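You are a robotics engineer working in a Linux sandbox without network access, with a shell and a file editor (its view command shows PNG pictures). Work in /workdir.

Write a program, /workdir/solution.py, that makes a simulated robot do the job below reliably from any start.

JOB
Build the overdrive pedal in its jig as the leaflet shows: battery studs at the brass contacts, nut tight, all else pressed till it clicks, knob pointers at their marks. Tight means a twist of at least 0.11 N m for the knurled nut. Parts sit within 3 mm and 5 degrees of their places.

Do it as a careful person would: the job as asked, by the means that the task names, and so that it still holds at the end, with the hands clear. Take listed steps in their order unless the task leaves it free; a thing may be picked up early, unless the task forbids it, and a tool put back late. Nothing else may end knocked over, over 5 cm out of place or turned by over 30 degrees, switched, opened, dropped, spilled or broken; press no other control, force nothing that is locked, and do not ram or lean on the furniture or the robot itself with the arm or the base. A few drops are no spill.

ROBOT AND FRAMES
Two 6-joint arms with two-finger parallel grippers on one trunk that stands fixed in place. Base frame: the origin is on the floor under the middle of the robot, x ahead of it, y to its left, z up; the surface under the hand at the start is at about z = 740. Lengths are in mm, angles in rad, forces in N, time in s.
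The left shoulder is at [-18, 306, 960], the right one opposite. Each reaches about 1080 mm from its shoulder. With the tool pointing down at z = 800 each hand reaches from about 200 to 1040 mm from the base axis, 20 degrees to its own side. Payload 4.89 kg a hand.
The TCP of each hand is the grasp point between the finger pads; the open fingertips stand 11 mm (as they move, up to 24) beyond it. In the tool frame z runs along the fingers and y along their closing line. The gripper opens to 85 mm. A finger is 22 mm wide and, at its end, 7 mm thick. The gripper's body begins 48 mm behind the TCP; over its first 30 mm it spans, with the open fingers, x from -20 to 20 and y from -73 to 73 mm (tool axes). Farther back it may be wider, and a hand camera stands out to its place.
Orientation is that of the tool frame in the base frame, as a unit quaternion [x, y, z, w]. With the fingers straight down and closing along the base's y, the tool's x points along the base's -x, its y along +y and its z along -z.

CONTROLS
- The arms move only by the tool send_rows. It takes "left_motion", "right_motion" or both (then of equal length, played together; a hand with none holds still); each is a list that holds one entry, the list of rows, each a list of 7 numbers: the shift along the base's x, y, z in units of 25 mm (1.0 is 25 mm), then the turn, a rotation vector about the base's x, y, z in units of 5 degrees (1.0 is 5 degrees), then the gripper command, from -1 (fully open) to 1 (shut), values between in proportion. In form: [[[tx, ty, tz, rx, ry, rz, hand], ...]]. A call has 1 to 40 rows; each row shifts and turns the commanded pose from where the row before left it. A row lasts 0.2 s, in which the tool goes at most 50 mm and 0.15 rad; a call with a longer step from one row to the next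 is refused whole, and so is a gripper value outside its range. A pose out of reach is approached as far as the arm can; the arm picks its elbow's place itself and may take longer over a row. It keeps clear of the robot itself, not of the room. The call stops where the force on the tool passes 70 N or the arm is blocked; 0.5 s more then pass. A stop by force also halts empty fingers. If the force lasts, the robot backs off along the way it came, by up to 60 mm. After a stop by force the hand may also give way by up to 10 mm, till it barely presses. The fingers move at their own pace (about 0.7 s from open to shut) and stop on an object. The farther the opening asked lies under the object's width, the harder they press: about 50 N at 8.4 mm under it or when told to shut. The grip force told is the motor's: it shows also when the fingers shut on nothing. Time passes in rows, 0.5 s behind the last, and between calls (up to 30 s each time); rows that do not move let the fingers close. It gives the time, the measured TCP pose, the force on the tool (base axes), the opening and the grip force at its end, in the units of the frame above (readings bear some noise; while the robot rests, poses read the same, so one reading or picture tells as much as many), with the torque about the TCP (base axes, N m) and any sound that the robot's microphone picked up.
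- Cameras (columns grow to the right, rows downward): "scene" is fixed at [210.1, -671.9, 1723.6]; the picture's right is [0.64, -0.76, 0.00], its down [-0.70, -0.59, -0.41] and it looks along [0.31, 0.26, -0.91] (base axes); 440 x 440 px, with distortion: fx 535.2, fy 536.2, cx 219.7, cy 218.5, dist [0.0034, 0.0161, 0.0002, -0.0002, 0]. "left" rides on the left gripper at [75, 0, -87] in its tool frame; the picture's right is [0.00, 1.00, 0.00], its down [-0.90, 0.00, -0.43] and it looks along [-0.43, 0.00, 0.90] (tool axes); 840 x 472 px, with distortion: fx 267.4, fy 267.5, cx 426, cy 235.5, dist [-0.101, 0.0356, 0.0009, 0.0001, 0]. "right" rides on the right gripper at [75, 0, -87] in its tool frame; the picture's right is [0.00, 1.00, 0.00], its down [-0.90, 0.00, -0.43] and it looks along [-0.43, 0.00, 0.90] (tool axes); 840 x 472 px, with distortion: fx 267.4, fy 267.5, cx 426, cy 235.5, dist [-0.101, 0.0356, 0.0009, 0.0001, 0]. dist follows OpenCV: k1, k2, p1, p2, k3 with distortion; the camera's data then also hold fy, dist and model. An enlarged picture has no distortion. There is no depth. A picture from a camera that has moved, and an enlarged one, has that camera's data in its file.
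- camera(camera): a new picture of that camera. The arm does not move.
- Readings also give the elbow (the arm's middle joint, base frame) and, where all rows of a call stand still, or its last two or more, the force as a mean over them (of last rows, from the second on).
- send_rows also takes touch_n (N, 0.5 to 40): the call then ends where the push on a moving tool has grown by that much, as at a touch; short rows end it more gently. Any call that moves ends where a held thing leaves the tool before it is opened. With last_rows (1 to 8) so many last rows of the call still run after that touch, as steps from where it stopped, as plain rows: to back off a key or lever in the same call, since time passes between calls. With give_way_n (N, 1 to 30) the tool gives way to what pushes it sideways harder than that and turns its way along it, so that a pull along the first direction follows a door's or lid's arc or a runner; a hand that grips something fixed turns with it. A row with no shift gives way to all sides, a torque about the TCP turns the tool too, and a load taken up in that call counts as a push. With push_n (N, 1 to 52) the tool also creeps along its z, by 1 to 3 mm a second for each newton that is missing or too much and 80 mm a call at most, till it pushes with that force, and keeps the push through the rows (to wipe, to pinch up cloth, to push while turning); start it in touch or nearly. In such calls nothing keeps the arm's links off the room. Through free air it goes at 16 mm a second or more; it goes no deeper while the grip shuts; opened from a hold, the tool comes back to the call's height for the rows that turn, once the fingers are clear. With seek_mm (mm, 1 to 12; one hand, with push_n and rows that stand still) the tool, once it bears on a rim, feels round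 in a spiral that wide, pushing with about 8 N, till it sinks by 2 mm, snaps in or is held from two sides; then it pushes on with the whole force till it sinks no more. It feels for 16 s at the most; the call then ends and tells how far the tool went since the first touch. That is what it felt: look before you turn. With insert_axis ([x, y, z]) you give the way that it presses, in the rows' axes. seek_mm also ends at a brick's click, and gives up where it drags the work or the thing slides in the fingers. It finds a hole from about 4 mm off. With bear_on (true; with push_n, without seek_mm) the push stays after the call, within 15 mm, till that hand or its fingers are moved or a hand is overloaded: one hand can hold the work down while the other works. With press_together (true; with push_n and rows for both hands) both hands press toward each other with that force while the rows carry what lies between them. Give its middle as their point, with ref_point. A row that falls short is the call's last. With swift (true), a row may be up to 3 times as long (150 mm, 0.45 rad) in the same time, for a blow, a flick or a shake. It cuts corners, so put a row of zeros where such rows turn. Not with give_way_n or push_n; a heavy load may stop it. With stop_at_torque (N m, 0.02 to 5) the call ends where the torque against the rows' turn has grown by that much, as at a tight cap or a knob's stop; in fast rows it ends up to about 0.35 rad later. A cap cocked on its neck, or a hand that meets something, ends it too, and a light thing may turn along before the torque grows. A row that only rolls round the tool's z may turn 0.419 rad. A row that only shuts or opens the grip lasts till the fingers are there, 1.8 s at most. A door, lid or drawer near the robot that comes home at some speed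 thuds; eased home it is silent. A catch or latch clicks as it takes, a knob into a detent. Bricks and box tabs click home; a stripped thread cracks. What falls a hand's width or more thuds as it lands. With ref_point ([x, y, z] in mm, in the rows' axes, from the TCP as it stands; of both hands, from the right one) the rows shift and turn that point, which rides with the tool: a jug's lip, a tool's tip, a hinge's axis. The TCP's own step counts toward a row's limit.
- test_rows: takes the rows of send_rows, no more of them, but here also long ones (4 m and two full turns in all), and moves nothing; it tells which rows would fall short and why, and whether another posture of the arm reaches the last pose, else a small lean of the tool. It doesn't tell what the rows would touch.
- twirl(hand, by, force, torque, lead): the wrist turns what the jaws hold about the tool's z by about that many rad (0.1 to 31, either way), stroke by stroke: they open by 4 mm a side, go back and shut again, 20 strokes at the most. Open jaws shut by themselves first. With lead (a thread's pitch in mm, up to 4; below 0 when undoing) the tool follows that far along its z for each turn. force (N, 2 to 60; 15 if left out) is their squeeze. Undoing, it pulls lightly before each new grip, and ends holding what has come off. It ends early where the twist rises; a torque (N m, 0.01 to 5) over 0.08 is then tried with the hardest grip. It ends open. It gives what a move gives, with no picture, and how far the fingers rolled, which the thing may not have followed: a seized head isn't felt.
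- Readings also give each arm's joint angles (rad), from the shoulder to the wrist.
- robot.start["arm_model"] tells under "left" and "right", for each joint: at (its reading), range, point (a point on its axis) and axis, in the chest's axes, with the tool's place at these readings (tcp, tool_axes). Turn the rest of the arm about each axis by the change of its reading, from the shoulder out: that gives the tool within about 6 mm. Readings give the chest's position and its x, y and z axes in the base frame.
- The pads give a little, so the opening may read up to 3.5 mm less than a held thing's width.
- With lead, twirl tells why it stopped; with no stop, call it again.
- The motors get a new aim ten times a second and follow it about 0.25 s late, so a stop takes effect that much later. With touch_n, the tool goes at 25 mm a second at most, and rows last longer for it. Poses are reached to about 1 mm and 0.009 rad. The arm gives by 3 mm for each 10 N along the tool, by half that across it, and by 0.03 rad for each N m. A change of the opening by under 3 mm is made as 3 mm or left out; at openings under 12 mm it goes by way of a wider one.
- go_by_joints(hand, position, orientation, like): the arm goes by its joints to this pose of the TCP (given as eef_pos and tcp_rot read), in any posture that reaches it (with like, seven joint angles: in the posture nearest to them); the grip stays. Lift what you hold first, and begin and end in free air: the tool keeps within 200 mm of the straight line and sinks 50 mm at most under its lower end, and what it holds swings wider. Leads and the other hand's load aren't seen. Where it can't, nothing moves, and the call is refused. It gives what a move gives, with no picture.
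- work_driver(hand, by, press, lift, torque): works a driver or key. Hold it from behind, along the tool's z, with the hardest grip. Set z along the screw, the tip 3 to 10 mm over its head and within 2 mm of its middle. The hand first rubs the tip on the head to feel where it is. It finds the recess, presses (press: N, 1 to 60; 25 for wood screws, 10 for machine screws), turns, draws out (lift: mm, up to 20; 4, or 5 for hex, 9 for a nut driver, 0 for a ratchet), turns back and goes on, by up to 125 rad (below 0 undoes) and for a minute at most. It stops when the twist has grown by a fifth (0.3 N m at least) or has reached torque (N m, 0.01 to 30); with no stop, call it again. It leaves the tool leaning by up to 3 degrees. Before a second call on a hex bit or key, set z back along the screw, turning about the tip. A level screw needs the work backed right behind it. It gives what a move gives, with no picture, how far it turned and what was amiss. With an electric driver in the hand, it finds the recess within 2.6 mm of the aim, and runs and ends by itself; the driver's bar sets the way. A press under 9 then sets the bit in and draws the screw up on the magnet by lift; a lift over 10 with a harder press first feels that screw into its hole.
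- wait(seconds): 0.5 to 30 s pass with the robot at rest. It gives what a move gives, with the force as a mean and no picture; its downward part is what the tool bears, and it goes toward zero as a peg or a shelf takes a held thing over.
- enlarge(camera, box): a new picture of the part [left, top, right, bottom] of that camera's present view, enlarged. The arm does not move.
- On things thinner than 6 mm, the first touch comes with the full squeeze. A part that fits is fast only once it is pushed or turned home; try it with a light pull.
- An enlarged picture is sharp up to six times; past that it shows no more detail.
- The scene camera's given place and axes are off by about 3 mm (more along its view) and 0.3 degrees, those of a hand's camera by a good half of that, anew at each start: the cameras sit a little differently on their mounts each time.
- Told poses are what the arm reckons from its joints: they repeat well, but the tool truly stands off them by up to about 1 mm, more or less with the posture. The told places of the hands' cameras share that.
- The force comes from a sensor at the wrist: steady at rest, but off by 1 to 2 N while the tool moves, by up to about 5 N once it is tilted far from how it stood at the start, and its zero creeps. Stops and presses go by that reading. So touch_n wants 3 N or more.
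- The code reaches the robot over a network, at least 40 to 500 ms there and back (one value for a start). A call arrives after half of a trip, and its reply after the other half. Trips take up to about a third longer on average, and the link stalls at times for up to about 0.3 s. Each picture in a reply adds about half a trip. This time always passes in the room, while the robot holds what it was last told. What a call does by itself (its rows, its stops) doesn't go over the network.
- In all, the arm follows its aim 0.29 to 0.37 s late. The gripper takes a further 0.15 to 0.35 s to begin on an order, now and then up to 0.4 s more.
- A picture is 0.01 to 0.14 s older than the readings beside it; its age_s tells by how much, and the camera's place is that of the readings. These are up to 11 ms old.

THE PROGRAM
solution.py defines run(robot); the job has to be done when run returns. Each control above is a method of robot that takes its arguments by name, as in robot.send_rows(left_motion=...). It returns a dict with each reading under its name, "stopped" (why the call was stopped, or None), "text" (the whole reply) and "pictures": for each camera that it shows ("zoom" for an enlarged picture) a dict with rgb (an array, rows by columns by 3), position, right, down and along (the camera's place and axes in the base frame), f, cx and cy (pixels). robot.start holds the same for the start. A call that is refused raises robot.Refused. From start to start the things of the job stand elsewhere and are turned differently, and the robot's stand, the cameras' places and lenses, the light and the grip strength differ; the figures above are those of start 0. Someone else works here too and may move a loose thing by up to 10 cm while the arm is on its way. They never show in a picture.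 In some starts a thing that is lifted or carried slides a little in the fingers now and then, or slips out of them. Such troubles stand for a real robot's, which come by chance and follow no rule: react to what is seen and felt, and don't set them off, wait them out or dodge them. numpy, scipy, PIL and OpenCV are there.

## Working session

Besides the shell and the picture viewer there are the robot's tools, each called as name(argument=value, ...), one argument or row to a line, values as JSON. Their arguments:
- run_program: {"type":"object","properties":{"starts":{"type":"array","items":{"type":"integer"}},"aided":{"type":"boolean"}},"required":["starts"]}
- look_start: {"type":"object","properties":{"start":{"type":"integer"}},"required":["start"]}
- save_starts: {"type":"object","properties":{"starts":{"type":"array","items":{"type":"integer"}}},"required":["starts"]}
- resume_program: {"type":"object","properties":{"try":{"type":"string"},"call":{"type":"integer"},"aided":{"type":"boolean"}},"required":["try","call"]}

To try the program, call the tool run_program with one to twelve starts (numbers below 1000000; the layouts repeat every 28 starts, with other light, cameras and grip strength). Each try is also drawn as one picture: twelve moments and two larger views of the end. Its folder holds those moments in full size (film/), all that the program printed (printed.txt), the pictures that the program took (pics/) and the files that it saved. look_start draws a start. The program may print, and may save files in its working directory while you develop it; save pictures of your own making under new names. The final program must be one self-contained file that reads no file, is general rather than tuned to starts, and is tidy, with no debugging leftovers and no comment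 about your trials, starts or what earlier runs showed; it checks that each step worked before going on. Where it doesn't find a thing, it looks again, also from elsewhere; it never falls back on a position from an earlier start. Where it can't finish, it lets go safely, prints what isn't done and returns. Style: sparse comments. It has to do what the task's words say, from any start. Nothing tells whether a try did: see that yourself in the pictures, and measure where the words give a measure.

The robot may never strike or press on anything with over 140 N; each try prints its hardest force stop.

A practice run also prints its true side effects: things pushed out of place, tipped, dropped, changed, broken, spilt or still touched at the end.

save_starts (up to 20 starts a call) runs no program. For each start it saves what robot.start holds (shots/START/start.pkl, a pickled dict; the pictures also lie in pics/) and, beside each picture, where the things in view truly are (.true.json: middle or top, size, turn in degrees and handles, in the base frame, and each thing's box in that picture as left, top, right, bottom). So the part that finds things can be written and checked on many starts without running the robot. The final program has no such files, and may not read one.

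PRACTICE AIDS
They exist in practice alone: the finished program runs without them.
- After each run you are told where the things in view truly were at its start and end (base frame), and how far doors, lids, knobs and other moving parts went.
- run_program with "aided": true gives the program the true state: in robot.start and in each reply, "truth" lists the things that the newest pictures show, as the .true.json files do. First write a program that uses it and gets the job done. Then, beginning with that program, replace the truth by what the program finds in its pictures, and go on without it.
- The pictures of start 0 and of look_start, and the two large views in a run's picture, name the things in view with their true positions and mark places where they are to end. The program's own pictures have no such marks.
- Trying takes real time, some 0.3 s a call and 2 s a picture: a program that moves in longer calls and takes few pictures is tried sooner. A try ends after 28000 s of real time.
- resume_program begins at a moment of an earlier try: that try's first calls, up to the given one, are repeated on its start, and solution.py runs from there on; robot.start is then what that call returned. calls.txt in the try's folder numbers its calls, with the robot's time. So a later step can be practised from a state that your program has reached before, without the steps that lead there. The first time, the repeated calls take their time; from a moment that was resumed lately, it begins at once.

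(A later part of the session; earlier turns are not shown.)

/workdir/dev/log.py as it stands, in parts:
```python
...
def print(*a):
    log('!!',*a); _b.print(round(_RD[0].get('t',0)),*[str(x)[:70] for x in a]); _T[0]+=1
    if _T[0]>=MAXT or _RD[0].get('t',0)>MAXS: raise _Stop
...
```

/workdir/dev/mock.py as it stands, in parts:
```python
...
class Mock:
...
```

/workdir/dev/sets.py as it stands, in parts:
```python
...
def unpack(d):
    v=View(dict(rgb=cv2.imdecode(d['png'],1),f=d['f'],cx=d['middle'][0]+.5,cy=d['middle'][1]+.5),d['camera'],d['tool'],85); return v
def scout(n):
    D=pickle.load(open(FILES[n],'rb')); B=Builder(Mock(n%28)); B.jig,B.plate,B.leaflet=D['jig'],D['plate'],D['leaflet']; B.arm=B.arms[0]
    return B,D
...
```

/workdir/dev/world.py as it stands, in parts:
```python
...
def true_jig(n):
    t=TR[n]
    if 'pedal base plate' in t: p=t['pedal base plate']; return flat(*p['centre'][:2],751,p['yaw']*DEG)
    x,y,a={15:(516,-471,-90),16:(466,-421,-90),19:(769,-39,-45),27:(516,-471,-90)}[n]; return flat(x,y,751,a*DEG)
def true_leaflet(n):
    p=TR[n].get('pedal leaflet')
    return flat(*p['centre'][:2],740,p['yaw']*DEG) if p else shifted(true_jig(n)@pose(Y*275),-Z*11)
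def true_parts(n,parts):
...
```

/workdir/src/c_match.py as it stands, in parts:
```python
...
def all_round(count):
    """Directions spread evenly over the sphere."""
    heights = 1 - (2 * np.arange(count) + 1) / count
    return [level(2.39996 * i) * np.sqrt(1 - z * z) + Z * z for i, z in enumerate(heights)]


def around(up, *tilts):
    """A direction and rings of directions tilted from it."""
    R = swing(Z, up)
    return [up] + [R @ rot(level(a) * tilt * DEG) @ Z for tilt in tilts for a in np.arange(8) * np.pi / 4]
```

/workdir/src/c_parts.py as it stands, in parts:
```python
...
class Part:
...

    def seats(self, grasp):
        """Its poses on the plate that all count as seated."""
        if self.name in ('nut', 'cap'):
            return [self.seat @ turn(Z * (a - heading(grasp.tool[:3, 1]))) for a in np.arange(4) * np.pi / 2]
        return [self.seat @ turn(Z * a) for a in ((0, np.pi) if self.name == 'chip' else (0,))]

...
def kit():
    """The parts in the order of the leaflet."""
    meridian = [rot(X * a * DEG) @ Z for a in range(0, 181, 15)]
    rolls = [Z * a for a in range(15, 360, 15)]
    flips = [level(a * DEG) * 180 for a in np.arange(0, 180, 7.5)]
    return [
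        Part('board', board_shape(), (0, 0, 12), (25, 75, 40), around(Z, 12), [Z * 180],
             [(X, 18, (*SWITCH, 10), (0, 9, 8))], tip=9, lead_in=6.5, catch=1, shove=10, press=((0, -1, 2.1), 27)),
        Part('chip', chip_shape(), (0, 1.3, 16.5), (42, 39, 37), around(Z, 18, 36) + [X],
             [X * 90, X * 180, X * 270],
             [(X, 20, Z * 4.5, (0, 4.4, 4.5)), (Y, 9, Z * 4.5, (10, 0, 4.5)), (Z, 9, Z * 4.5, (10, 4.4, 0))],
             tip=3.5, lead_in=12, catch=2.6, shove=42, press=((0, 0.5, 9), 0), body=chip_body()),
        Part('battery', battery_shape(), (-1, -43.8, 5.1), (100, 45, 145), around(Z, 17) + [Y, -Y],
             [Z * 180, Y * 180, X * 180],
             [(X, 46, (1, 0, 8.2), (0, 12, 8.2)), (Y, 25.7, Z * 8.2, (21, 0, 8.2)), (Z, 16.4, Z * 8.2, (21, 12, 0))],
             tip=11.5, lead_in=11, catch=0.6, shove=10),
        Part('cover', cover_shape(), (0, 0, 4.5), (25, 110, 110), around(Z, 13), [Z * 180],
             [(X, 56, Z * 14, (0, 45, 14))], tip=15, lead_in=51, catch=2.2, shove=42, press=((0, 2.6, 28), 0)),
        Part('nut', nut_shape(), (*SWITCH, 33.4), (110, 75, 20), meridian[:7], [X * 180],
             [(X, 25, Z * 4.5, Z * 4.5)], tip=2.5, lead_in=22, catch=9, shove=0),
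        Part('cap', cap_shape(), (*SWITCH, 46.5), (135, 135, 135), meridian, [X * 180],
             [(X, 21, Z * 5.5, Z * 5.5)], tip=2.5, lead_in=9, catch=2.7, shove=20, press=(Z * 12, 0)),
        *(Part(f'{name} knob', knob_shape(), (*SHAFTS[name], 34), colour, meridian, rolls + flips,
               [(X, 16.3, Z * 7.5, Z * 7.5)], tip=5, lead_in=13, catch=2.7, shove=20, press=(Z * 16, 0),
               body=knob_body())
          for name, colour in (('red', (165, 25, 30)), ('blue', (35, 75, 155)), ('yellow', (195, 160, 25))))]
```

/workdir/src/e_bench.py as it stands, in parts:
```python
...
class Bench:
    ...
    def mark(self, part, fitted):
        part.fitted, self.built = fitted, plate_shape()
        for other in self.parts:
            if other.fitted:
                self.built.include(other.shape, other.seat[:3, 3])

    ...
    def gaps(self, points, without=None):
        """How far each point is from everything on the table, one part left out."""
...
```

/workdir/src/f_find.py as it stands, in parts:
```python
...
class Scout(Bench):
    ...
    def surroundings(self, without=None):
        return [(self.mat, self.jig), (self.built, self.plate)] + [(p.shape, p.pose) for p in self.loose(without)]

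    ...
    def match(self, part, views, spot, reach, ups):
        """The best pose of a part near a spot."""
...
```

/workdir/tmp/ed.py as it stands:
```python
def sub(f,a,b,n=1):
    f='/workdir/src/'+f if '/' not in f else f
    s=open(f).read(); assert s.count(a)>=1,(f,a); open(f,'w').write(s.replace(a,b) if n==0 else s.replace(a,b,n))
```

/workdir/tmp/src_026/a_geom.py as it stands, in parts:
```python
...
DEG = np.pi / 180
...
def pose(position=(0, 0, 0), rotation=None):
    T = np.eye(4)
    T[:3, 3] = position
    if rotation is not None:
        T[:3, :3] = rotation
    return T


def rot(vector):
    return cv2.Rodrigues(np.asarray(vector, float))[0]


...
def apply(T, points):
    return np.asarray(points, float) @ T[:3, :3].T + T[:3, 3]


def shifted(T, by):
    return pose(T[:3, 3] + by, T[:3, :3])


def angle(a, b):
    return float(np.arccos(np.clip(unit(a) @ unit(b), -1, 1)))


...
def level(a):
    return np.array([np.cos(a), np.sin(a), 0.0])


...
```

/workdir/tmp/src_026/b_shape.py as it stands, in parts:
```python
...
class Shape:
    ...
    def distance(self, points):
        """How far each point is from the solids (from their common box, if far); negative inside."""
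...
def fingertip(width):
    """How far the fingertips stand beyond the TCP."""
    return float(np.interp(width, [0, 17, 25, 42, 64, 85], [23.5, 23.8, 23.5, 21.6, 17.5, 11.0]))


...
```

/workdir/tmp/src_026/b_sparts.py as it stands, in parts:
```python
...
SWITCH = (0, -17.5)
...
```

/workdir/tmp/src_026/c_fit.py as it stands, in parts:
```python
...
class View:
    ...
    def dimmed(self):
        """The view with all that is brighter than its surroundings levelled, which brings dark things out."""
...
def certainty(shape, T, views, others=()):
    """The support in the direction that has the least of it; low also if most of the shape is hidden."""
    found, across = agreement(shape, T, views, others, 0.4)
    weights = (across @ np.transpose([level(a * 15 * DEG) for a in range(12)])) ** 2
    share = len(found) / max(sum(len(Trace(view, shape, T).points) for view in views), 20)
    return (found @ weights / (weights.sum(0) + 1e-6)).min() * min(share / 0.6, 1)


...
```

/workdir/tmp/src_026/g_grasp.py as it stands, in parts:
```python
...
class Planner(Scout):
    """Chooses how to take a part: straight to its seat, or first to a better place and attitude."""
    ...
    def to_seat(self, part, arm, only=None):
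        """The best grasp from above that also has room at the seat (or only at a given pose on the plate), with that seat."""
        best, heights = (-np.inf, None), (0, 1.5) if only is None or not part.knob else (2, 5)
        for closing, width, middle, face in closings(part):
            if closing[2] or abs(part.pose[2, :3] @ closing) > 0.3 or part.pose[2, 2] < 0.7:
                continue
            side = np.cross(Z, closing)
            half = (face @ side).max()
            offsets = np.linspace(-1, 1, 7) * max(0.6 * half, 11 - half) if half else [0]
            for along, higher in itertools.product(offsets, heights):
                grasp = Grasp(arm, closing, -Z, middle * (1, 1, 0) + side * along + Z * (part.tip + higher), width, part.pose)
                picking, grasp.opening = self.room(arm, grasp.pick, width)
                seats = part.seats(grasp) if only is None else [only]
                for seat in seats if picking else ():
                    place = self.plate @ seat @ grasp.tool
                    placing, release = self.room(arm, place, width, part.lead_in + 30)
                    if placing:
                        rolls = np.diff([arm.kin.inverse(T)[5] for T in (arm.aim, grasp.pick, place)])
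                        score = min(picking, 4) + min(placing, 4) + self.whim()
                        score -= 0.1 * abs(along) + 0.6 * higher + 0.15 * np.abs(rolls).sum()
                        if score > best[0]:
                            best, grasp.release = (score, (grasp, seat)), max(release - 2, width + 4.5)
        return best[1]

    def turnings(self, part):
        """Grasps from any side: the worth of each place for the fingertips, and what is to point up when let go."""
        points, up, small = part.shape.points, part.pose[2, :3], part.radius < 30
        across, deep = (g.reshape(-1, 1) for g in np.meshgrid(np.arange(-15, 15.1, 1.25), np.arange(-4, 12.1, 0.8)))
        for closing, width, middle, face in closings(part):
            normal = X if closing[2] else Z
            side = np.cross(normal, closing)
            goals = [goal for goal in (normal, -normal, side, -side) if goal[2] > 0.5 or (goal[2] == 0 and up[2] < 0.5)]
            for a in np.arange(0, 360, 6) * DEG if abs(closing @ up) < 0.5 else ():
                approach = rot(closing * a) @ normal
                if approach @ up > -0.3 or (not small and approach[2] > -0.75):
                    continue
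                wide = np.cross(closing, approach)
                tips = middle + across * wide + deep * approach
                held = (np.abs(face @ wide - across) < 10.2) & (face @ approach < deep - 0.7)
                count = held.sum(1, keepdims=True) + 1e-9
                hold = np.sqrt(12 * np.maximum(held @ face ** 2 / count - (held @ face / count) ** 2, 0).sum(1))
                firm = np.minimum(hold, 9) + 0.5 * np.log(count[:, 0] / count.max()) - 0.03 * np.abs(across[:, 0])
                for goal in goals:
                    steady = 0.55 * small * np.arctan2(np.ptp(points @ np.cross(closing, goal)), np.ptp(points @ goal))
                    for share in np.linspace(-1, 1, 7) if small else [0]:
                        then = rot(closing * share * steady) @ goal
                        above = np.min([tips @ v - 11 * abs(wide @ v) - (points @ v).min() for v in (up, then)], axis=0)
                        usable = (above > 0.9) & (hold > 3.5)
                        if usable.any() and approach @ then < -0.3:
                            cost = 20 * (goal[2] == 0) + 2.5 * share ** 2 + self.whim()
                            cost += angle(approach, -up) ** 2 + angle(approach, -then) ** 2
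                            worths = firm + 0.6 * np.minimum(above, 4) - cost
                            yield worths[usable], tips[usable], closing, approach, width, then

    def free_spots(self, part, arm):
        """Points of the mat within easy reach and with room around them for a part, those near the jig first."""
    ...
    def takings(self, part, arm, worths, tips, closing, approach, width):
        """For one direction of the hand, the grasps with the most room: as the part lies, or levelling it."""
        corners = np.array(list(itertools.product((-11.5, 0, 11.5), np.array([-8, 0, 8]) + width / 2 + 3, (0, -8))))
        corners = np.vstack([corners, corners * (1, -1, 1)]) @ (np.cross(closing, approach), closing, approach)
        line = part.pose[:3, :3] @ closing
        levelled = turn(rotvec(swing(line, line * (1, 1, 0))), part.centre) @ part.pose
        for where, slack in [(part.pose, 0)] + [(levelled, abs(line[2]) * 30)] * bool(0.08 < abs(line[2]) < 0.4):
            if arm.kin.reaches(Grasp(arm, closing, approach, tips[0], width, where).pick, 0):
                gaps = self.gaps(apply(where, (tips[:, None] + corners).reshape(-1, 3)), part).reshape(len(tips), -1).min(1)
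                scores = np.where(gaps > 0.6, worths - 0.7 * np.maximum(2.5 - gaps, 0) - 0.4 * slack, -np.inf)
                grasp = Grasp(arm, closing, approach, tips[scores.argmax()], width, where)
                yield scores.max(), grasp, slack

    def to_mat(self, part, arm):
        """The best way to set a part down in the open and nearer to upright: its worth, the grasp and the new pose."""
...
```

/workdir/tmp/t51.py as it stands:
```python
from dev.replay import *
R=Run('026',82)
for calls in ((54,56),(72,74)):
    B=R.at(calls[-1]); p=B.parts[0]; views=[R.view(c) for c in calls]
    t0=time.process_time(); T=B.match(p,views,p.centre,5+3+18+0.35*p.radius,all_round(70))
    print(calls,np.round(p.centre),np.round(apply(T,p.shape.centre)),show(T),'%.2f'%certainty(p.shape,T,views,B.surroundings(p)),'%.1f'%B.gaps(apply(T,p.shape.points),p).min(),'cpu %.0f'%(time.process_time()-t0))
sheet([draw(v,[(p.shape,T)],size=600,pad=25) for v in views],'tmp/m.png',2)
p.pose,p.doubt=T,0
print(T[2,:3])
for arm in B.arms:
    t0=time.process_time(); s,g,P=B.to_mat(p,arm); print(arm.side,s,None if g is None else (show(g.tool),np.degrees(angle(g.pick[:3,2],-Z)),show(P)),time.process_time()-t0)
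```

View /workdir/tmp/m.png

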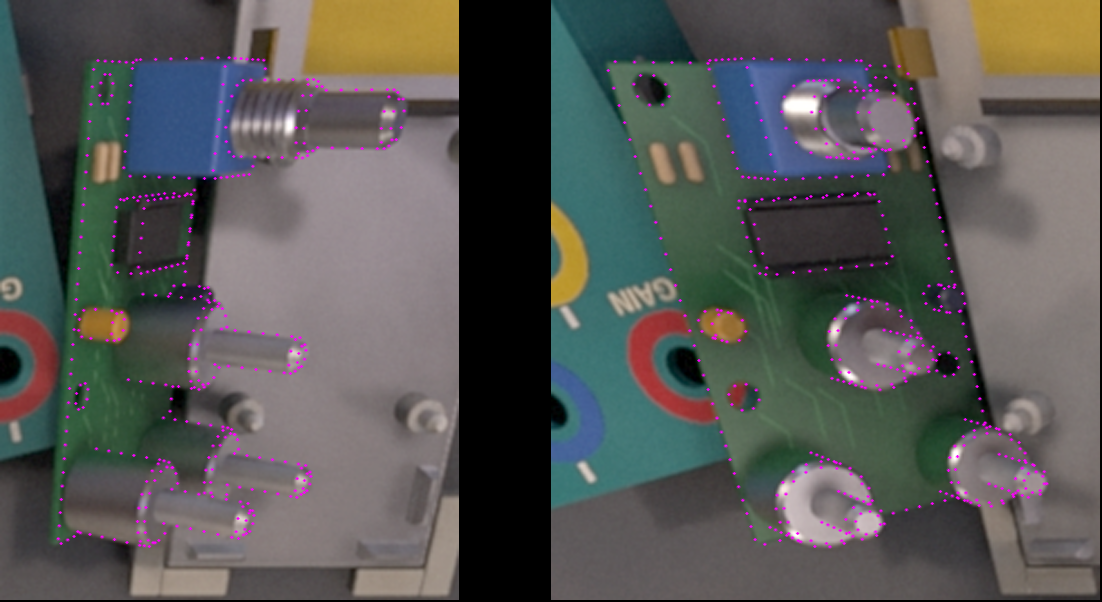

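```bash
cd /workdir; cat > tmp/e3.py <<'EOF'
from ed import sub
sub('c_parts.py','''[(X, 18, (*SWITCH, 10), (0, 9, 8))], tip=9, lead_in=6.5, catch=1, shove=10, press=((0, -1, 2.1), 27)),''',
'''[(X, 18, (*SWITCH, 10), (0, 9, 8)), (Y, 18, (*SWITCH, 10), (9, 0, 8))],
             tip=9, lead_in=6.5, catch=1, shove=10, press=((0, -1, 2.1), 27)),''')
sub('c_parts.py','''around(Z, 13), [Z * 180],
             [(X, 56, Z * 14, (0, 45, 14))], tip=15,''','''around(Z, 13), [Z * 180, Y * 180, X * 180],
             [(X, 56, Z * 14, (0, 45, 14)), (Z, 28, Z * 14, (28, 45, 0))],
             tip=15,''')
sub('g_grasp.py','''            if closing[2] or abs(part.pose[2, :3] @ closing) > 0.3 or part.pose[2, 2] < 0.7:
                continue
''','''            if closing[2] or abs(part.pose[2, :3] @ closing) > 0.3 or part.pose[2, 2] < 0.7:
                continue
            if part.name == 'board' and closing[1]:  # a finger could catch a shaft as it opens
                continue
''')
sub('g_grasp.py','''if abs(closing @ up) < 0.5 else ():''','''if abs(closing @ up) < (0.5 if small else 0.75) else ():''')
sub('g_grasp.py','''(not small and approach[2] > -0.75)''','''(part.name == 'board' and approach[2] > -0.6)''')
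sub('g_grasp.py','''        corners = np.array(list(itertools.product((-11.5, 0, 11.5), np.array([-8, 0, 8]) + width / 2 + 3, (0, -8))))
        corners = np.vstack([corners, corners * (1, -1, 1)]) @ (np.cross(closing, approach), closing, approach)
''','''        sides = np.outer((-1, 1), width / 2 + np.array([-5, 3, 11])).ravel()
        corners = np.array(list(itertools.product((-11.5, 0, 11.5), sides, (0, -8))))
        points = tips[:, None] + corners @ (np.cross(closing, approach), closing, approach)
        own = part.shape.distance(points[:, np.abs(corners[:, 1]) > width / 2].reshape(-1, 3)).reshape(len(tips), -1).min(1)
''')
sub('g_grasp.py','''                gaps = self.gaps(apply(where, (tips[:, None] + corners).reshape(-1, 3)), part).reshape(len(tips), -1).min(1)
''','''                gaps = np.minimum(self.gaps(apply(where, points.reshape(-1, 3)), part).reshape(len(tips), -1).min(1), own)
''')
EOF
cd tmp && python3 e3.py && cd .. && python3 build.py && export OMP_NUM_THREADS=1; ./py tmp/t51.py; cat dev/world.py tmp/t20.py dev/flow.py
```

```text
(54, 56) [825. -76. 779.] [783. -63. 795.] [791.22 -57.75 819.66] yaw -55.69 tilt 169.36 0.16 12.8 cpu 6
(72, 74) [779. -29. 789.] [792. -56. 784.] [794.77 -78.64 769.75] yaw -46.50 tilt 52.50 0.40 1.2 cpu 6
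[0.79302649 0.02419697 0.60870641]
right 10.279364518458593 ('[  7.55 -17.5   33.51] yaw 180.00 tilt 168.00', np.float64(40.51074173615334), '[575.02  21.21 748.64] yaw -44.70 tilt 0.00') 0.08979079499999898
left 10.279364518458593 ('[  7.55 -17.5   33.51] yaw 180.00 tilt 168.00', np.float64(40.51074173615334), '[575.02  21.21 748.64] yaw -44.70 tilt 0.00') 0.07373837799999983
# true layout as model poses
import pickle,os
from dev.tools import *
from dev.truth import all_truth
LONG=dict(zip(['board','chip','battery','cover','nut','cap','red knob','blue knob','yellow knob'],['circuit board','amplifier chip','block battery','pedal cover','knurled nut','foot switch cap','red knob','blue knob','yellow knob']))
TR=all_truth()
def true_jig(n):
    t=TR[n]
    if 'pedal base plate' in t: p=t['pedal base plate']; return flat(*p['centre'][:2],751,p['yaw']*DEG)
    x,y,a={15:(516,-471,-90),16:(466,-421,-90),19:(769,-39,-45),27:(516,-471,-90)}[n]; return flat(x,y,751,a*DEG)
def true_leaflet(n):
    p=TR[n].get('pedal leaflet')
    return flat(*p['centre'][:2],740,p['yaw']*DEG) if p else shifted(true_jig(n)@pose(Y*275),-Z*11)
def true_parts(n,parts):
    f=f'/workdir/tmp/poses{n}.pkl'; known=pickle.load(open(f,'rb')) if os.path.exists(f) else {}
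    for p in parts:
        t=TR[n][LONG[p.name]]
        if t['tilt'] and known.get(p.name) is not None: p.pose=known[p.name]; continue
        R=rot(Z*t['yaw']*DEG)@rot(X*(t['tilt'] or 0)*DEG)
        p.pose=pose(np.array(t['centre'])-R@p.shape.centre,R)
        if not t['tilt']: p.pose[2,3]=751 if p.pose[2,3]>746 and p.pose[2,3]<753 else p.pose[2,3]
from dev.world import *
from dev.mock import Mock
for n in map(int,sys.argv[1:]):
    B=Planner(Mock(n)); B.jig=B.plate=true_jig(n); B.leaflet=true_leaflet(n); true_parts(n,B.parts)
    B.arm=min(B.arms,key=lambda a:np.linalg.norm(a.kin.base-B.jig[:3,3]))
    out=[]
    for p in B.parts:
        t0=time.time(); log=''
        for k in range(4):
            done=False
            for arm in sorted(B.arms,key=lambda a:a is not B.arm):
                r=B.to_seat(p,arm)
                if r: log+=f'{arm.side[0]}S(o{r[0].opening-r[0].width:.1f})'; done=True; B.arm=arm; break
            if done: break
            for arm in sorted(B.arms,key=lambda a:a is not B.arm):
                r=B.to_mat(p,arm)
                if r[1]:
                    w,g,P=r; T=g.pick
                    log+=f'{arm.side[0]}M(tilt {np.degrees(angle(p.pose[:3,2],Z)):.0f}>{np.degrees(angle(P[:3,2],Z)):.0f} w{w:.1f} lean {np.degrees(angle(T[:3,2],-Z)):.0f}>{np.degrees(angle((P@g.tool)[:3,2],-Z)):.0f} o{g.opening-g.width:.1f})'
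                    p.pose=turn(rotvec(swing(P[:3,:3]@p.rest(P),Z)),apply(P,p.shape.centre))@P
                    p.pose=shifted(p.pose,Z*(751-apply(p.pose,p.shape.points)[:,2].min())); B.arm=arm
                    break
            else: log+='FAIL'; break
        p.fitted=True; B.built.include(p.shape,p.seat[:3,3])
        out.append(f'{p.name[:4]} {log} {time.time()-t0:.1f}s' if log!='rS(o10.5)' or time.time()-t0>2 else '.')
    print(n,' | '.join(out),flush=True)
# runs solution.run on a crude mock (perception replaced by the truth) to catch plain errors.  usage: ./py dev/flow.py N..
import os; os.makedirs('/workdir/tmp/flow',exist_ok=True); os.chdir('/workdir/tmp/flow')
import solution as S
from dev.world import *
from dev.mock import Mock
class Sim(Mock):
    def __init__(s,n):
        super().__init__(n); s.start['pictures']={k:dict(v,rgb=v['rgb']*0) for k,v in s.start['pictures'].items()}
        s.J=true_jig(n); s.parts=kit(); true_parts(n,s.parts); s.held=None; s.turned=0; s.r['text']=''; s.home=set()
        s.arms={a:Arm(s,a,s.r,[]) for a in ('left','right')}; s.nn=n
    def reply(s,stopped=None,text=''): return dict(s.r,stopped=stopped,text=text,pictures={})
    def wait(s,seconds): s.r['t']+=seconds; return s.reply()
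    def send_rows(s,touch_n=None,push_n=None,stop_at_torque=None,seek_mm=None,**k):
        (key,(rows,)),=k.items(); side=key[:-7]; A=s.arms[side]; text=''; stopped=None
        assert 1<=len(rows)<=40
        for row in rows:
            T=A.tool; spin=np.array(row[3:6])*5*DEG; sh=25*np.array(row[:3])
            roll=np.linalg.norm(np.cross(spin,T[:3,2]))<0.01 and np.linalg.norm(sh)<1e-6
            assert np.linalg.norm(sh)<=50 and np.linalg.norm(spin)<=(0.419 if roll else 0.15),row
            T=pose(T[:3,3]+sh,rot(spin)@T[:3,:3]); w=42.5*(1-row[6])
            if s.held and w>s.held[2]:
                p=s.held[0]; P=p.pose; s.held=None
                if np.linalg.norm((P-s.J@p.seat)[:2,3])>3:
                    P=turn(rotvec(swing(P[:3,:3]@p.rest(P),Z)),p.centre)@P; p.pose=shifted(P,Z*(751-apply(P,p.shape.points)[:,2].min()))
            if not s.held and w==0 and A.width>1:
                for p in s.parts:
                    tip=apply(inv(p.pose),apply(T,Z*fingertip(A.width)))
                    for line,pw,mid,halves in p.pinches:
                        c=(inv(p.pose)@T)[:3,1]
                        if (p.round or abs(c@line)>.9) and pw<A.width<pw+22 and abs((tip-mid)@c)<3 and np.linalg.norm(tip-mid)<p.radius+8 and (p.name not in s.home or p.knob): s.held=(p,inv(T)@p.pose,pw)
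            if s.held:
                p,H,w=s.held; off=inv(s.J@p.seat)@T@H
                if np.linalg.norm(off[:2,3])<2:
                    if p.name=='nut' and off[2,3]<12: s.turned+=spin@T[:3,2]
                    floor=p.catch if p.name not in s.home else 0
                    if p.name=='nut': floor=max(9-s.turned*1.5/6.283,0)
                    if push_n and push_n>25 and p.name not in s.home: s.home.add(p.name); text='heard: snap'; floor=0
                    if off[2,3]<floor or (push_n and push_n>3): T=shifted(T,Z*(floor-off[2,3])); stopped='touch' if touch_n else None
                    if p.name=='nut':
                        s.r[side+'_moment']=[0,0,max(0,s.turned-37.4)*.6]
                        if stop_at_torque and s.turned>37.5: stopped='torque'
                p.pose=T@H
            else:
                s.r[side+'_moment']=[0,0,0]
                for b in s.parts:
                    if b.press and abs(b.press[1]-w)<1 and np.linalg.norm((b.pose-s.J@b.seat)[:2,3])<3:
                        off=apply(inv(s.J@b.seat),apply(T,Z*fingertip(w)))-b.press[0]
                        if np.linalg.norm(off[:2])<3 and off[2]<1.01:
                            if touch_n: T=shifted(T,Z*(1-off[2])); stopped='touch'
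                            if push_n and push_n>30 and b.name not in s.home: s.home.add(b.name); text='heard: snap'
            s.r[side+'_eef_pos']=T[:3,3]; s.r[side+'_tcp_rot']=Rotation.from_matrix(T[:3,:3]).as_quat(); s.r[side+'_grip_width']=w; s.r['t']+=0.2
            q=A.kin.inverse(T); assert q is not None; s.r[side+'_joint angles']=list(q)
            if stopped: break
        s.r['t']+=0.8
        return s.reply(stopped,text)
    def camera(s,camera,box=None):
        A=s.arms[camera]; C=A.tool@A.told_mount; p=dict(s.start['pictures'][camera],position=C[:3,3],right=C[:3,0],down=C[:3,1],along=C[:3,2])
        if box: assert 0<=box[0]<box[2]<=840 and 0<=box[1]<box[3]<=472,box
        return dict(text='',stopped=None,pictures={camera:p,'zoom':p})
    enlarge=camera
def locate(B,views):
    for p,q in zip(B.parts,W.parts):
        if not p.fitted: p.pose,p.doubt=q.pose.copy(),2.
S.Scout.locate=locate
S.Scout.match=lambda B,p,*a:W.parts[B.parts.index(p)].pose.copy()
S.support=S.certainty=lambda *a,**k:.6; S.tint=lambda c:np.zeros(3) if not np.any(c) else np.log(c+12.)-np.log(c+12.).mean(); S.best_shift=lambda s,T,*a:T; S.find_mat=lambda v:W.J; S.find_leaflet=lambda v,j:true_leaflet(W.nn)
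_cl=S.Scout.close_look
def cl(B,p):
    S.sample=lambda im,uv,_s=S.sample: np.tile(p.colour,(3,1)) if im.dtype==np.uint8 else _s(im,uv)
    r=_cl(B,p); S.sample=sample; return r
S.Scout.close_look=cl
_sits=S.Builder.sits
def sits(B,p,*a):
    r=_sits(B,p,*a); q=W.parts[B.parts.index(p)]
    if p.knob:
        if not hasattr(q,'once'): q.once=1; q.pose=q.pose@turn(Z*np.random.uniform(-1,1))
        p.pose=B.plate@p.seat@turn(Z*heading((inv(W.J)@q.pose)[:3,0]))
    return r
S.Builder.sits=sits
for n in map(int,sys.argv[1:]):
    W=Sim(n); t0=time.time(); S._T[0]=0; S.MAXT=6; S.MAXS=2000; S.run(W); __import__('builtins').print('layout',n,'cpu %.0f'%(time.time()-t0))
```

```bash
cd /workdir; cat tmp/t30.py tmp/t44.py dev/sets.py; nproc; free -g | head -2
```

```text
from dev.sets import *
for n in [int(a) for a in sys.argv[1:]] or FILES:
    B,D=scout(n); t0=time.process_time(); B.locate([unpack(d) for d in D['survey']])
    es={p.name:err(p,p.pose,D['truth'][LONG[p.name]]) for p in B.parts if LONG[p.name] in D['truth']}
    print(n,'cpu %.0f'%(time.process_time()-t0),len(es),'worst %.1f'%max([e[0] for e in es.values() if e[0]<4]),{k:np.round(e).tolist() for k,e in es.items() if e[0]>=4 or (k in('board','cover','battery') and max(abs(e[1]),abs(e[2]))>8)},flush=True)
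from dev.sets import *
def weakest(shape,T,views,others,within=.4):
    P=[];S=[]
    for t in (Trace(v,shape,T,others) for v in views):
        if len(t.points):
            o,s=t.search(T,3*within); S.append(s*np.exp(-.5*(o/within)**2)); P.append(t.pull()[:,:2])
    if not P: return 0
    P=np.vstack(P);S=np.concatenate(S)
    W=(P@np.array([level(a)[:2] for a in np.arange(12)*np.pi/12]).T)**2
    return (S@W/W.sum(0)).min()
if __name__=='__main__':
  rng=np.random.default_rng(0)
  for n in [int(a) for a in sys.argv[1:]] or FILES:
    B,D=scout(n); out=[]; t0=time.process_time()
    for p in B.parts: p.pose,p.doubt=D['close'][p.name]['prior'],2.
    for p in B.parts:
        C=D['close'][p.name]; views=[unpack(d) for d in C['views']]
        keep=p.pose; spot=p.centre+level(rng.uniform(0,7))*rng.uniform(0,12); p.pose=None
        T=B.match(p,[v.dimmed() if p.dark else v for v in views],spot,5+12+p.cell); p.pose=keep
        s=certainty(p.shape,T,views,B.surroundings(p)); e=err(p,T,C['truth'])
        bad=e[0]>2.3 or abs(e[1])>4 or abs(e[2])>2.5
        out.append(f"{p.name[:3]} {100*s:.0f}/{100*weakest(p.shape,T,views,B.surroundings(p)):.0f}"+(f" **{e[0]:.1f},{e[1]:.0f},{e[2]:.1f}**" if bad else ''))
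    print(n,' | '.join(out),f'{time.process_time()-t0:.0f}',flush=True)
import pickle
from dev.tools import *
from dev.mock import Mock
from dev.world import LONG
FILES={int(f.split('start')[1].split('/')[0]):f for f in sorted(glob.glob('/workdir/runs/*/set.pkl'))}
def unpack(d):
    v=View(dict(rgb=cv2.imdecode(d['png'],1),f=d['f'],cx=d['middle'][0]+.5,cy=d['middle'][1]+.5),d['camera'],d['tool'],85); return v
def scout(n):
    D=pickle.load(open(FILES[n],'rb')); B=Builder(Mock(n%28)); B.jig,B.plate,B.leaflet=D['jig'],D['plate'],D['leaflet']; B.arm=B.arms[0]
    return B,D
def err(p,T,t):
    if T is None: return 999,0,0
    c=apply(T,p.shape.centre); tilt=np.degrees(angle(T[:3,2],Z)); per={'chip':180,'nut':1,'cap':1}.get(p.name,360)
    dy=(np.degrees(heading(T[:3,0]))-t['yaw']+per/2)%per-per/2
    return np.linalg.norm((c-t['centre'])[:2]),tilt-(t['tilt'] or 0),dy if not t['tilt'] else 0
2
               total        used        free      shared  buff/cache   available
Mem:               3           0           3           0           0           3
```

```bash
cd /workdir; export OMP_NUM_THREADS=1; (./py tmp/t20.py 0 1 2 3 4 5 6 7 8 9 10 11 12 13 > tmp/o1.txt 2>&1 &  ./py tmp/t20.py 14 15 16 17 18 19 20 21 22 23 24 25 26 27 > tmp/o2.txt 2>&1; wait); cat tmp/o1.txt tmp/o2.txt | cut -c1-330
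```

```text
0 . | . | . | . | . | . | . | blue rM(tilt 89>90 w-8.6 lean 1>0 o10.5)rM(tilt 90>17 w8.5 lean 6>67 o10.5)rS(o10.5) 3.3s | .
1 . | . | . | . | . | . | . | . | .
2 . | . | . | . | . | . | . | . | .
3 . | . | . | . | . | cap rS(o4.5) 0.4s | . | . | .
4 . | chip rM(tilt 179>90 w-11.6 lean 66>24 o10.5)rM(tilt 90>12 w9.3 lean 42>36 o10.5)rS(o10.5) 1.6s | . | . | . | cap rM(tilt 0>0 w8.9 lean 12>12 o10.5)rS(o10.5) 2.4s | . | blue rM(tilt 178>106 w-11.7 lean 54>20 o10.5)rM(tilt 90>17 w8.5 lean 6>67 o10.5)rS(o10.5) 2.3s | yell rM(tilt 0>0 w11.1 lean 6>6 o10.5)rS(o10.5) 1.3s
5 . | . | . | . | nut rM(tilt 44>26 w7.1 lean 20>16 o8.5)rS(o10.5) 4.8s | . | . | . | .
6 . | chip rM(tilt 0>0 w9.5 lean 0>0 o4.5)rS(o10.5) 2.3s | . | . | . | cap rM(tilt 30>11 w10.3 lean 19>1 o10.5)rS(o10.5) 2.4s | . | . | .
7 . | chip rM(tilt 0>0 w10.6 lean 0>0 o6.5)rS(o10.5) 1.8s | . | . | . | . | . | . | .
8 . | . | . | . | . | cap rM(tilt 180>95 w-13.0 lean 60>25 o10.5)rM(tilt 90>22 w9.0 lean 12>56 o10.5)rS(o10.5) 3.5s | . | . | .
9 boar rM(tilt 15>0 w11.0 lean 4>12 o10.5)rS(o10.5) 0.9s | chip rM(tilt 0>0 w10.8 lean 0>0 o10.5)rS(o10.5) 1.7s | . | . | . | cap rM(tilt 0>0 w9.6 lean 0>0 o6.5)rS(o10.5) 2.6s | . | . | .
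10 . | . | . | . | . | . | . | blue rM(tilt 0>0 w10.9 lean 12>12 o10.5)rS(o10.5) 1.2s | yell rM(tilt 0>0 w10.7 lean 18>18 o10.5)rS(o10.5) 1.4s
11 boar lS(o10.5) 0.4s | chip lS(o10.5) 1.0s | batt lS(o10.5) 0.4s | cove lS(o10.5) 0.3s | . | cap rM(tilt 177>101 w-12.7 lean 57>19 o6.5)rM(tilt 90>22 w9.0 lean 12>56 o10.5)rS(o10.5) 3.2s | red  lS(o10.5) 1.0s | blue lM(tilt 0>0 w10.3 lean 30>30 o10.5)lS(o10.5) 1.7s | yell lM(tilt 0>0 w10.3 lean 30>30 o10.5)lS(o10.5) 1.7s
12 . | chip rM(tilt 90>90 w-9.1 lean 0>0 o6.5)rM(tilt 90>17 w6.4 lean 18>55 o10.5)rS(o10.5) 1.8s | . | cove rM(tilt 17>0 w7.6 lean 0>0 o19.3)rS(o10.5) 1.5s | nut rM(tilt 88>26 w9.0 lean 58>4 o6.5)rS(o10.5) 2.0s | cap rS(o4.5) 0.3s | . | . | .
13 . | . | . | . | . | cap rM(tilt 0>0 w8.2 lean 24>24 o8.5)rS(o10.5) 2.7s | . | blue rM(tilt 0>0 w10.7 lean 18>18 o10.5)rS(o10.5) 1.5s | .
14 . | chip rS(o8.5) 0.5s | . | . | . | . | . | . | yell rM(tilt 86>8 w9.1 lean 8>70 o8.5)rS(o10.5) 0.9s
15 . | . | . | . | . | . | . | . | .
16 . | . | . | . | nut rM(tilt 33>26 w9.3 lean 15>22 o4.5)rS(o10.5) 2.1s | . | . | . | .
17 . | chip rS(o6.5) 0.9s | . | . | . | . | . | blue rM(tilt 0>0 w11.1 lean 6>6 o10.5)rS(o10.5) 1.4s | yell rM(tilt 0>0 w10.9 lean 12>12 o10.5)rS(o10.5) 1.2s
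18 boar rM(tilt 12>0 w9.5 lean 36>24 o10.5)rS(o10.5) 1.9s | chip rS(o8.5) 0.7s | . | . | . | . | . | . | .
19 . | chip rM(tilt 90>24 w8.2 lean 1>66 o10.5)rS(o10.5) 1.6s | . | . | . | cap rM(tilt 0>0 w7.9 lean 30>30 o8.5)rS(o10.5) 3.0s | . | . | yell rM(tilt 0>0 w11.1 lean 6>6 o10.5)rS(o10.5) 1.3s
20 . | . | . | . | nut rS(o4.5) 0.5s | . | . | . | .
21 . | chip rS(o6.5) 0.6s | . | . | . | . | . | . | .
22 boar lS(o10.5) 0.5s | chip lM(tilt 0>0 w10.8 lean 0>0 o8.5)lS(o10.5) 2.2s | batt lS(o10.5) 0.5s | cove lS(o10.5) 0.3s | nut rS(o10.5) 2.0s | . | . | blue rM(tilt 0>0 w10.7 lean 18>18 o10.5)rS(o10.5) 1.5s | yell rM(tilt 0>0 w8.7 lean 36>36 o6.5)rS(o10.5) 2.8s
23 . | . | . | . | . | . | . | . | .
24 . | . | . | . | . | cap rM(tilt 28>11 w9.3 lean 14>13 o8.5)rS(o10.5) 3.6s | . | . | .
25 boar rS(o8.5) 0.4s | chip rS(o8.5) 0.6s | . | . | . | . | . | . | yell rM(tilt 0>0 w11.1 lean 6>6 o10.5)rS(o10.5) 1.1s
26 boar rM(tilt 12>0 w10.5 lean 6>18 o10.5)rS(o10.5) 1.6s | . | . | . | . | cap rM(tilt 40>11 w6.3 lean 13>37 o10.5)rS(o10.5) 4.5s | . | blue rM(tilt 0>0 w10.2 lean 24>24 o8.5)rS(o10.5) 1.6s | yell rM(tilt 0>0 w11.1 lean 6>6 o10.5)rS(o10.5) 1.3s
27 boar rM(tilt 13>0 w10.0 lean 17>30 o10.5)rS(o10.5) 2.1s | . | . | . | nut rS(o10.5) 2.0s | cap rS(o6.5) 0.4s | . | blue rM(tilt 90>25 w6.3 lean 15>65 o10.5)rS(o10.5) 1.6s | yell rM(tilt 0>0 w10.9 lean 0>0 o8.5)rS(o10.5) 1.4s
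```

```bash
cd /workdir; export OMP_NUM_THREADS=1; cat > tmp/t52.py <<'EOF'
from dev.world import *
from dev.mock import Mock
rng=np.random.default_rng(1)
for n in map(int,sys.argv[1:]):
  for name,v in (('cover',Y*90),('cover',X*180),('cover',X*90),('cover',Y*35),('cover',X*35),('board',Y*50),('board',X*50),('board',X*-60),('board',Y*100),('battery',Y*90),('battery',X*180)):
    B=Planner(Mock(n)); B.jig=B.plate=true_jig(n); B.leaflet=true_leaflet(n); true_parts(n,B.parts)
    B.arm=min(B.arms,key=lambda a:np.linalg.norm(a.kin.base-B.jig[:3,3]))
    p=next(q for q in B.parts if q.name==name)
    for q in B.parts[:B.parts.index(p)]: B.mark(q,True)
    spot=B.free_spots(p,B.arm)[0]; R=rot(Z*rng.uniform(0,7))@rot(v*DEG); p.pose=pose(spot-R@p.shape.centre,R); p.pose=shifted(p.pose,Z*(751.+2*(name=='board')-apply(p.pose,p.shape.points)[:,2].min()))
    t0=time.time(); log=''
    for k in range(5):
        if any(B.to_seat(p,arm) for arm in B.arms): log+='S'; break
        w,g,P=max((B.to_mat(p,arm) for arm in B.arms),key=lambda r:r[0])
        if g is None: log+='FAIL'; break
        T=g.pick
        log+=f'{g.arm.side[0]}M(w{g.width} tilt {np.degrees(angle(p.pose[:3,2],Z)):.0f}>{np.degrees(angle(P[:3,2],Z)):.0f} w{w:.1f} lean {np.degrees(angle(T[:3,2],-Z)):.0f}>{np.degrees(angle((P@g.tool)[:3,2],-Z)):.0f} tip {np.round(apply(g.tool,Z*fingertip(g.width)))})'
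        p.pose=P
    print(n,name,v,log,f'{time.time()-t0:.0f}',flush=True)
EOF
(./py tmp/t52.py 1 > tmp/o1.txt 2>&1 &  ./py tmp/t52.py 15 > tmp/o2.txt 2>&1; wait); cat tmp/o1.txt tmp/o2.txt | cut -c1-330
```

```text
1 cover [ 0. 90.  0.] rM(w28 tilt 90>90 w-8.7 lean 6>6 tip [ 8.  1. 14.])rM(w28 tilt 90>90 w-8.7 lean 6>6 tip [ 8.  1. 14.])rM(w28 tilt 90>90 w-8.7 lean 6>6 tip [ 8.  1. 14.])rM(w28 tilt 90>90 w-8.7 lean 6>6 tip [ 8.  1. 14.])rM(w28 tilt 90>90 w-8.7 lean 6>6 tip [ 8.  1. 14.]) 2
1 cover [180.   0.   0.] rM(w56 tilt 180>90 w-10.1 lean 42>48 tip [ 0. -2. 16.])rM(w56 tilt 90>0 w9.9 lean 48>42 tip [ 0. -2. 12.])S 1
1 cover [90.  0.  0.] rM(w56 tilt 90>0 w9.9 lean 48>42 tip [ 0. -2. 12.])S 1
1 cover [ 0. 35.  0.] rM(w56 tilt 35>0 w10.7 lean 35>0 tip [ 0. -4. 11.])S 1
1 cover [35.  0.  0.] S 0
1 board [ 0. 50.  0.] rM(w18 tilt 50>0 w9.8 lean 8>42 tip [  3. -18.  17.])S 1
1 board [50.  0.  0.] rM(w18 tilt 50>0 w10.6 lean 32>18 tip [  0. -19.  10.])S 1
1 board [-60.  -0.  -0.] rM(w18 tilt 60>0 w10.4 lean 42>18 tip [  0. -16.  10.])S 1
1 board [  0. 100.   0.] rM(w18 tilt 100>0 w8.7 lean 58>42 tip [  3. -18.  17.])S 1
1 battery [ 0. 90.  0.] rM(w25.7 tilt 90>13 w10.0 lean 42>35 tip [2. 0. 7.])S 2
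1 battery [180.   0.   0.] rM(w25.7 tilt 180>90 w-10.4 lean 42>48 tip [1. 0. 5.])rM(w25.7 tilt 90>13 w10.0 lean 42>35 tip [-2.  0.  7.])S 2
15 cover [ 0. 90.  0.] rM(w28 tilt 90>90 w-8.7 lean 0>0 tip [ 9. -4. 14.])rM(w28 tilt 90>90 w-8.7 lean 0>0 tip [ 9. -4. 14.])rM(w28 tilt 90>90 w-8.7 lean 0>0 tip [ 9. -4. 14.])rM(w28 tilt 90>90 w-8.7 lean 0>0 tip [ 9. -4. 14.])rM(w28 tilt 90>90 w-8.7 lean 0>0 tip [ 9. -4. 14.]) 2
15 cover [180.   0.   0.] rM(w56 tilt 180>90 w-10.1 lean 42>48 tip [ 0. -2. 16.])rM(w56 tilt 90>0 w9.9 lean 48>42 tip [ 0. -2. 12.])S 1
15 cover [90.  0.  0.] rM(w56 tilt 90>0 w9.9 lean 48>42 tip [ 0. -2. 12.])S 1
15 cover [ 0. 35.  0.] rM(w56 tilt 35>0 w10.7 lean 35>0 tip [ 0. -4. 11.])S 1
15 cover [35.  0.  0.] S 0
15 board [ 0. 50.  0.] rM(w18 tilt 50>0 w10.3 lean 38>12 tip [ -3. -18.  10.])S 1
15 board [50.  0.  0.] rM(w18 tilt 50>0 w10.6 lean 32>18 tip [  0. -19.  10.])S 1
15 board [-60.  -0.  -0.] rM(w18 tilt 60>0 w10.4 lean 42>18 tip [  0. -16.  10.])S 1
15 board [  0. 100.   0.] rM(w18 tilt 100>0 w8.7 lean 58>42 tip [  3. -18.  17.])S 1
15 battery [ 0. 90.  0.] rM(w25.7 tilt 90>13 w10.0 lean 42>35 tip [2. 0. 7.])S 1
15 battery [180.   0.   0.] rM(w25.7 tilt 180>90 w-10.4 lean 42>48 tip [-1.  0.  5.])rM(w25.7 tilt 90>13 w10.0 lean 42>35 tip [2. 0. 7.])S 2
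```

```bash
cd /workdir; export OMP_NUM_THREADS=1; cat > tmp/e4.py <<'EOF'
from ed import sub
sub('g_grasp.py','''            goals = [goal for goal in (normal, -normal, side, -side) if goal[2] > 0.5 or (goal[2] == 0 and up[2] < 0.5)]
''','''            goals = [goal for goal in (normal, -normal, side, -side) if goal[2] > 0.5 or up[2] < 0.5 and part.halfway(goal)]
''')
sub('c_parts.py','''    def seats(self, grasp):''','''    def halfway(self, up):
        """Tells whether it lies on a side, with this direction up, from which one pinch can right it."""
        return up[2] == 0 and (self.round or any(abs(line @ np.cross(up, Z)) > 0.9 for line, *_ in self.pinches))

    def seats(self, grasp):''')
EOF
cd tmp && python3 e4.py && cd .. && python3 build.py; sed -i "s/(('cover',Y\*90),.*):/(('cover',Y*90),('cover',Y*-90),('chip',X*90),('chip',Y*90),('chip',X*180)):/" tmp/t52.py; (./py tmp/t52.py 1 > tmp/o1.txt 2>&1 &  ./py tmp/t52.py 15 > tmp/o2.txt 2>&1; wait); cat tmp/o1.txt tmp/o2.txt | cut -c1-330
cat > tmp/t53.py <<'EOF'
from dev.sets import *
rng=np.random.default_rng(0)
for n in [int(a) for a in sys.argv[1:]] or FILES:
    B,D=scout(n); out=[]; t0=time.process_time()
    for p in B.parts: p.pose,p.doubt=D['close'][p.name]['prior'],2.
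    for p in B.parts[:4]:
        C=D['close'][p.name]; views=[unpack(d) for d in C['views']]
        keep=p.pose; spot=p.centre+level(rng.uniform(0,7))*rng.uniform(0,12); p.pose=None
        for ups in (p.ups,all_round(70)):
            T=B.match(p,[v.dimmed() if p.dark else v for v in views],spot,5+12+p.cell,ups)
            s=certainty(p.shape,T,views,B.surroundings(p)); e=err(p,T,C['truth'])
            bad=e[0]>2.3 or abs(e[1])>4 or abs(e[2])>2.5
            out.append(f"{p.name[:3]} {100*s:.0f}"+(f" **{e[0]:.1f},{e[1]:.0f},{e[2]:.1f}**" if bad else ''))
        p.pose=keep
    print(n,' | '.join(out),f'{time.process_time()-t0:.0f}',flush=True)
EOF
(./py tmp/t53.py 28 29 30 31 32 33 34 35 36 37 > tmp/o1.txt 2>&1 &  ./py tmp/t53.py 38 39 40 41 42 43 44 45 46 > tmp/o2.txt 2>&1; wait); cat tmp/o1.txt tmp/o2.txt | cut -c1-330
```

```text
1 cover [ 0. 90.  0.] rM(w28 tilt 90>90 w-10.4 lean 18>72 tip [ 5.  1. 14.])rM(w56 tilt 90>0 w9.9 lean 48>42 tip [ 0.  2. 12.])S 1
1 cover [ -0. -90.  -0.] rM(w28 tilt 90>90 w-10.4 lean 18>72 tip [-5. -1. 14.])rM(w56 tilt 90>0 w9.9 lean 48>42 tip [ 0. -2. 12.])S 1
1 chip [90.  0.  0.] rM(w20 tilt 90>17 w6.4 lean 18>55 tip [ 0.  1. 10.])S 1
1 chip [ 0. 90.  0.] rM(w9 tilt 90>12 w9.2 lean 30>48 tip [-0.  0. 10.])S 2
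1 chip [180.   0.   0.] lM(w9 tilt 180>94 w-11.6 lean 18>68 tip [4. 0. 1.])lM(w9 tilt 94>12 w9.2 lean 46>36 tip [2. 0. 8.])S 2
15 cover [ 0. 90.  0.] FAIL 1
15 cover [ -0. -90.  -0.] FAIL 1
15 chip [90.  0.  0.] rM(w20 tilt 90>17 w6.4 lean 18>55 tip [ 0.  1. 10.])S 1
15 chip [ 0. 90.  0.] rM(w9 tilt 90>12 w9.2 lean 30>48 tip [-0.  0. 10.])S 1
15 chip [180.   0.   0.] rM(w9 tilt 180>94 w-11.6 lean 18>68 tip [4. 0. 1.])rM(w9 tilt 94>12 w9.1 lean 40>42 tip [2. 0. 9.])S 1
28 boa 48 | boa 48 | chi 61 | chi 61 | bat 58 | bat 58 | cov 73 | cov 9 **5.8,167,-179.6** 15
29 boa 51 | boa 51 | chi 54 | chi 54 | bat 58 | bat 58 | cov 63 | cov 27 **6.2,174,0.6** 15
30 boa 45 | boa 45 | chi 39 | chi 39 | bat 47 | bat 48 | cov 57 | cov 57 15
31 boa 43 | boa 43 | chi 46 | chi 46 | bat 58 | bat 58 | cov 58 | cov 9 **6.2,180,-0.3** 15
32 boa 42 | boa 42 | chi 62 | chi 62 | bat 48 | bat 48 | cov 56 | cov 56 15
33 boa 45 | boa 45 | chi 54 | chi 54 | bat 60 | bat 60 | cov 44 | cov 44 14
34 boa 49 | boa 49 | chi 74 | chi 74 | bat 62 | bat 62 | cov 49 | cov 49 15
35 boa 53 | boa 53 | chi 58 | chi 58 | bat 62 | bat 62 | cov 63 | cov 63 15
36 boa 46 | boa 46 | chi 49 | chi 49 | bat 42 | bat 42 | cov 57 | cov 57 15
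37 boa 50 | boa 50 | chi 64 | chi 64 | bat 66 | bat 66 | cov 46 | cov 46 15
38 boa 42 | boa 42 | chi 44 | chi 44 | bat 43 | bat 44 | cov 64 | cov 21 **7.4,180,-0.1** 15
39 boa 48 | boa 48 | chi 53 | chi 53 | bat 49 | bat 49 | cov 65 | cov 65 15
40 boa 57 | boa 57 | chi 78 | chi 78 | bat 64 | bat 64 | cov 74 | cov 74 14
41 boa 53 | boa 53 | chi 65 | chi 65 | bat 59 | bat 59 | cov 71 | cov 7 **6.3,175,-179.4** 16
42 boa 47 | boa 47 | chi 61 | chi 61 | bat 60 | bat 60 | cov 66 | cov 66 15
43 boa 47 | boa 47 | chi 52 | chi 52 | bat 61 | bat 61 | cov 62 | cov 6 **14.3,90,142.4** 15
44 boa 50 | boa 50 | chi 49 | chi 49 | bat 51 | bat 51 | cov 53 | cov 14 **14.8,64,119.9** 15
45 boa 50 | boa 50 | chi 66 | chi 66 | bat 43 | bat 43 | cov 68 | cov 68 15
46 boa 56 | boa 56 | chi 62 | chi 62 | bat 63 | bat 63 | cov 67 | cov 16 **20.8,95,-1.0** 14
```

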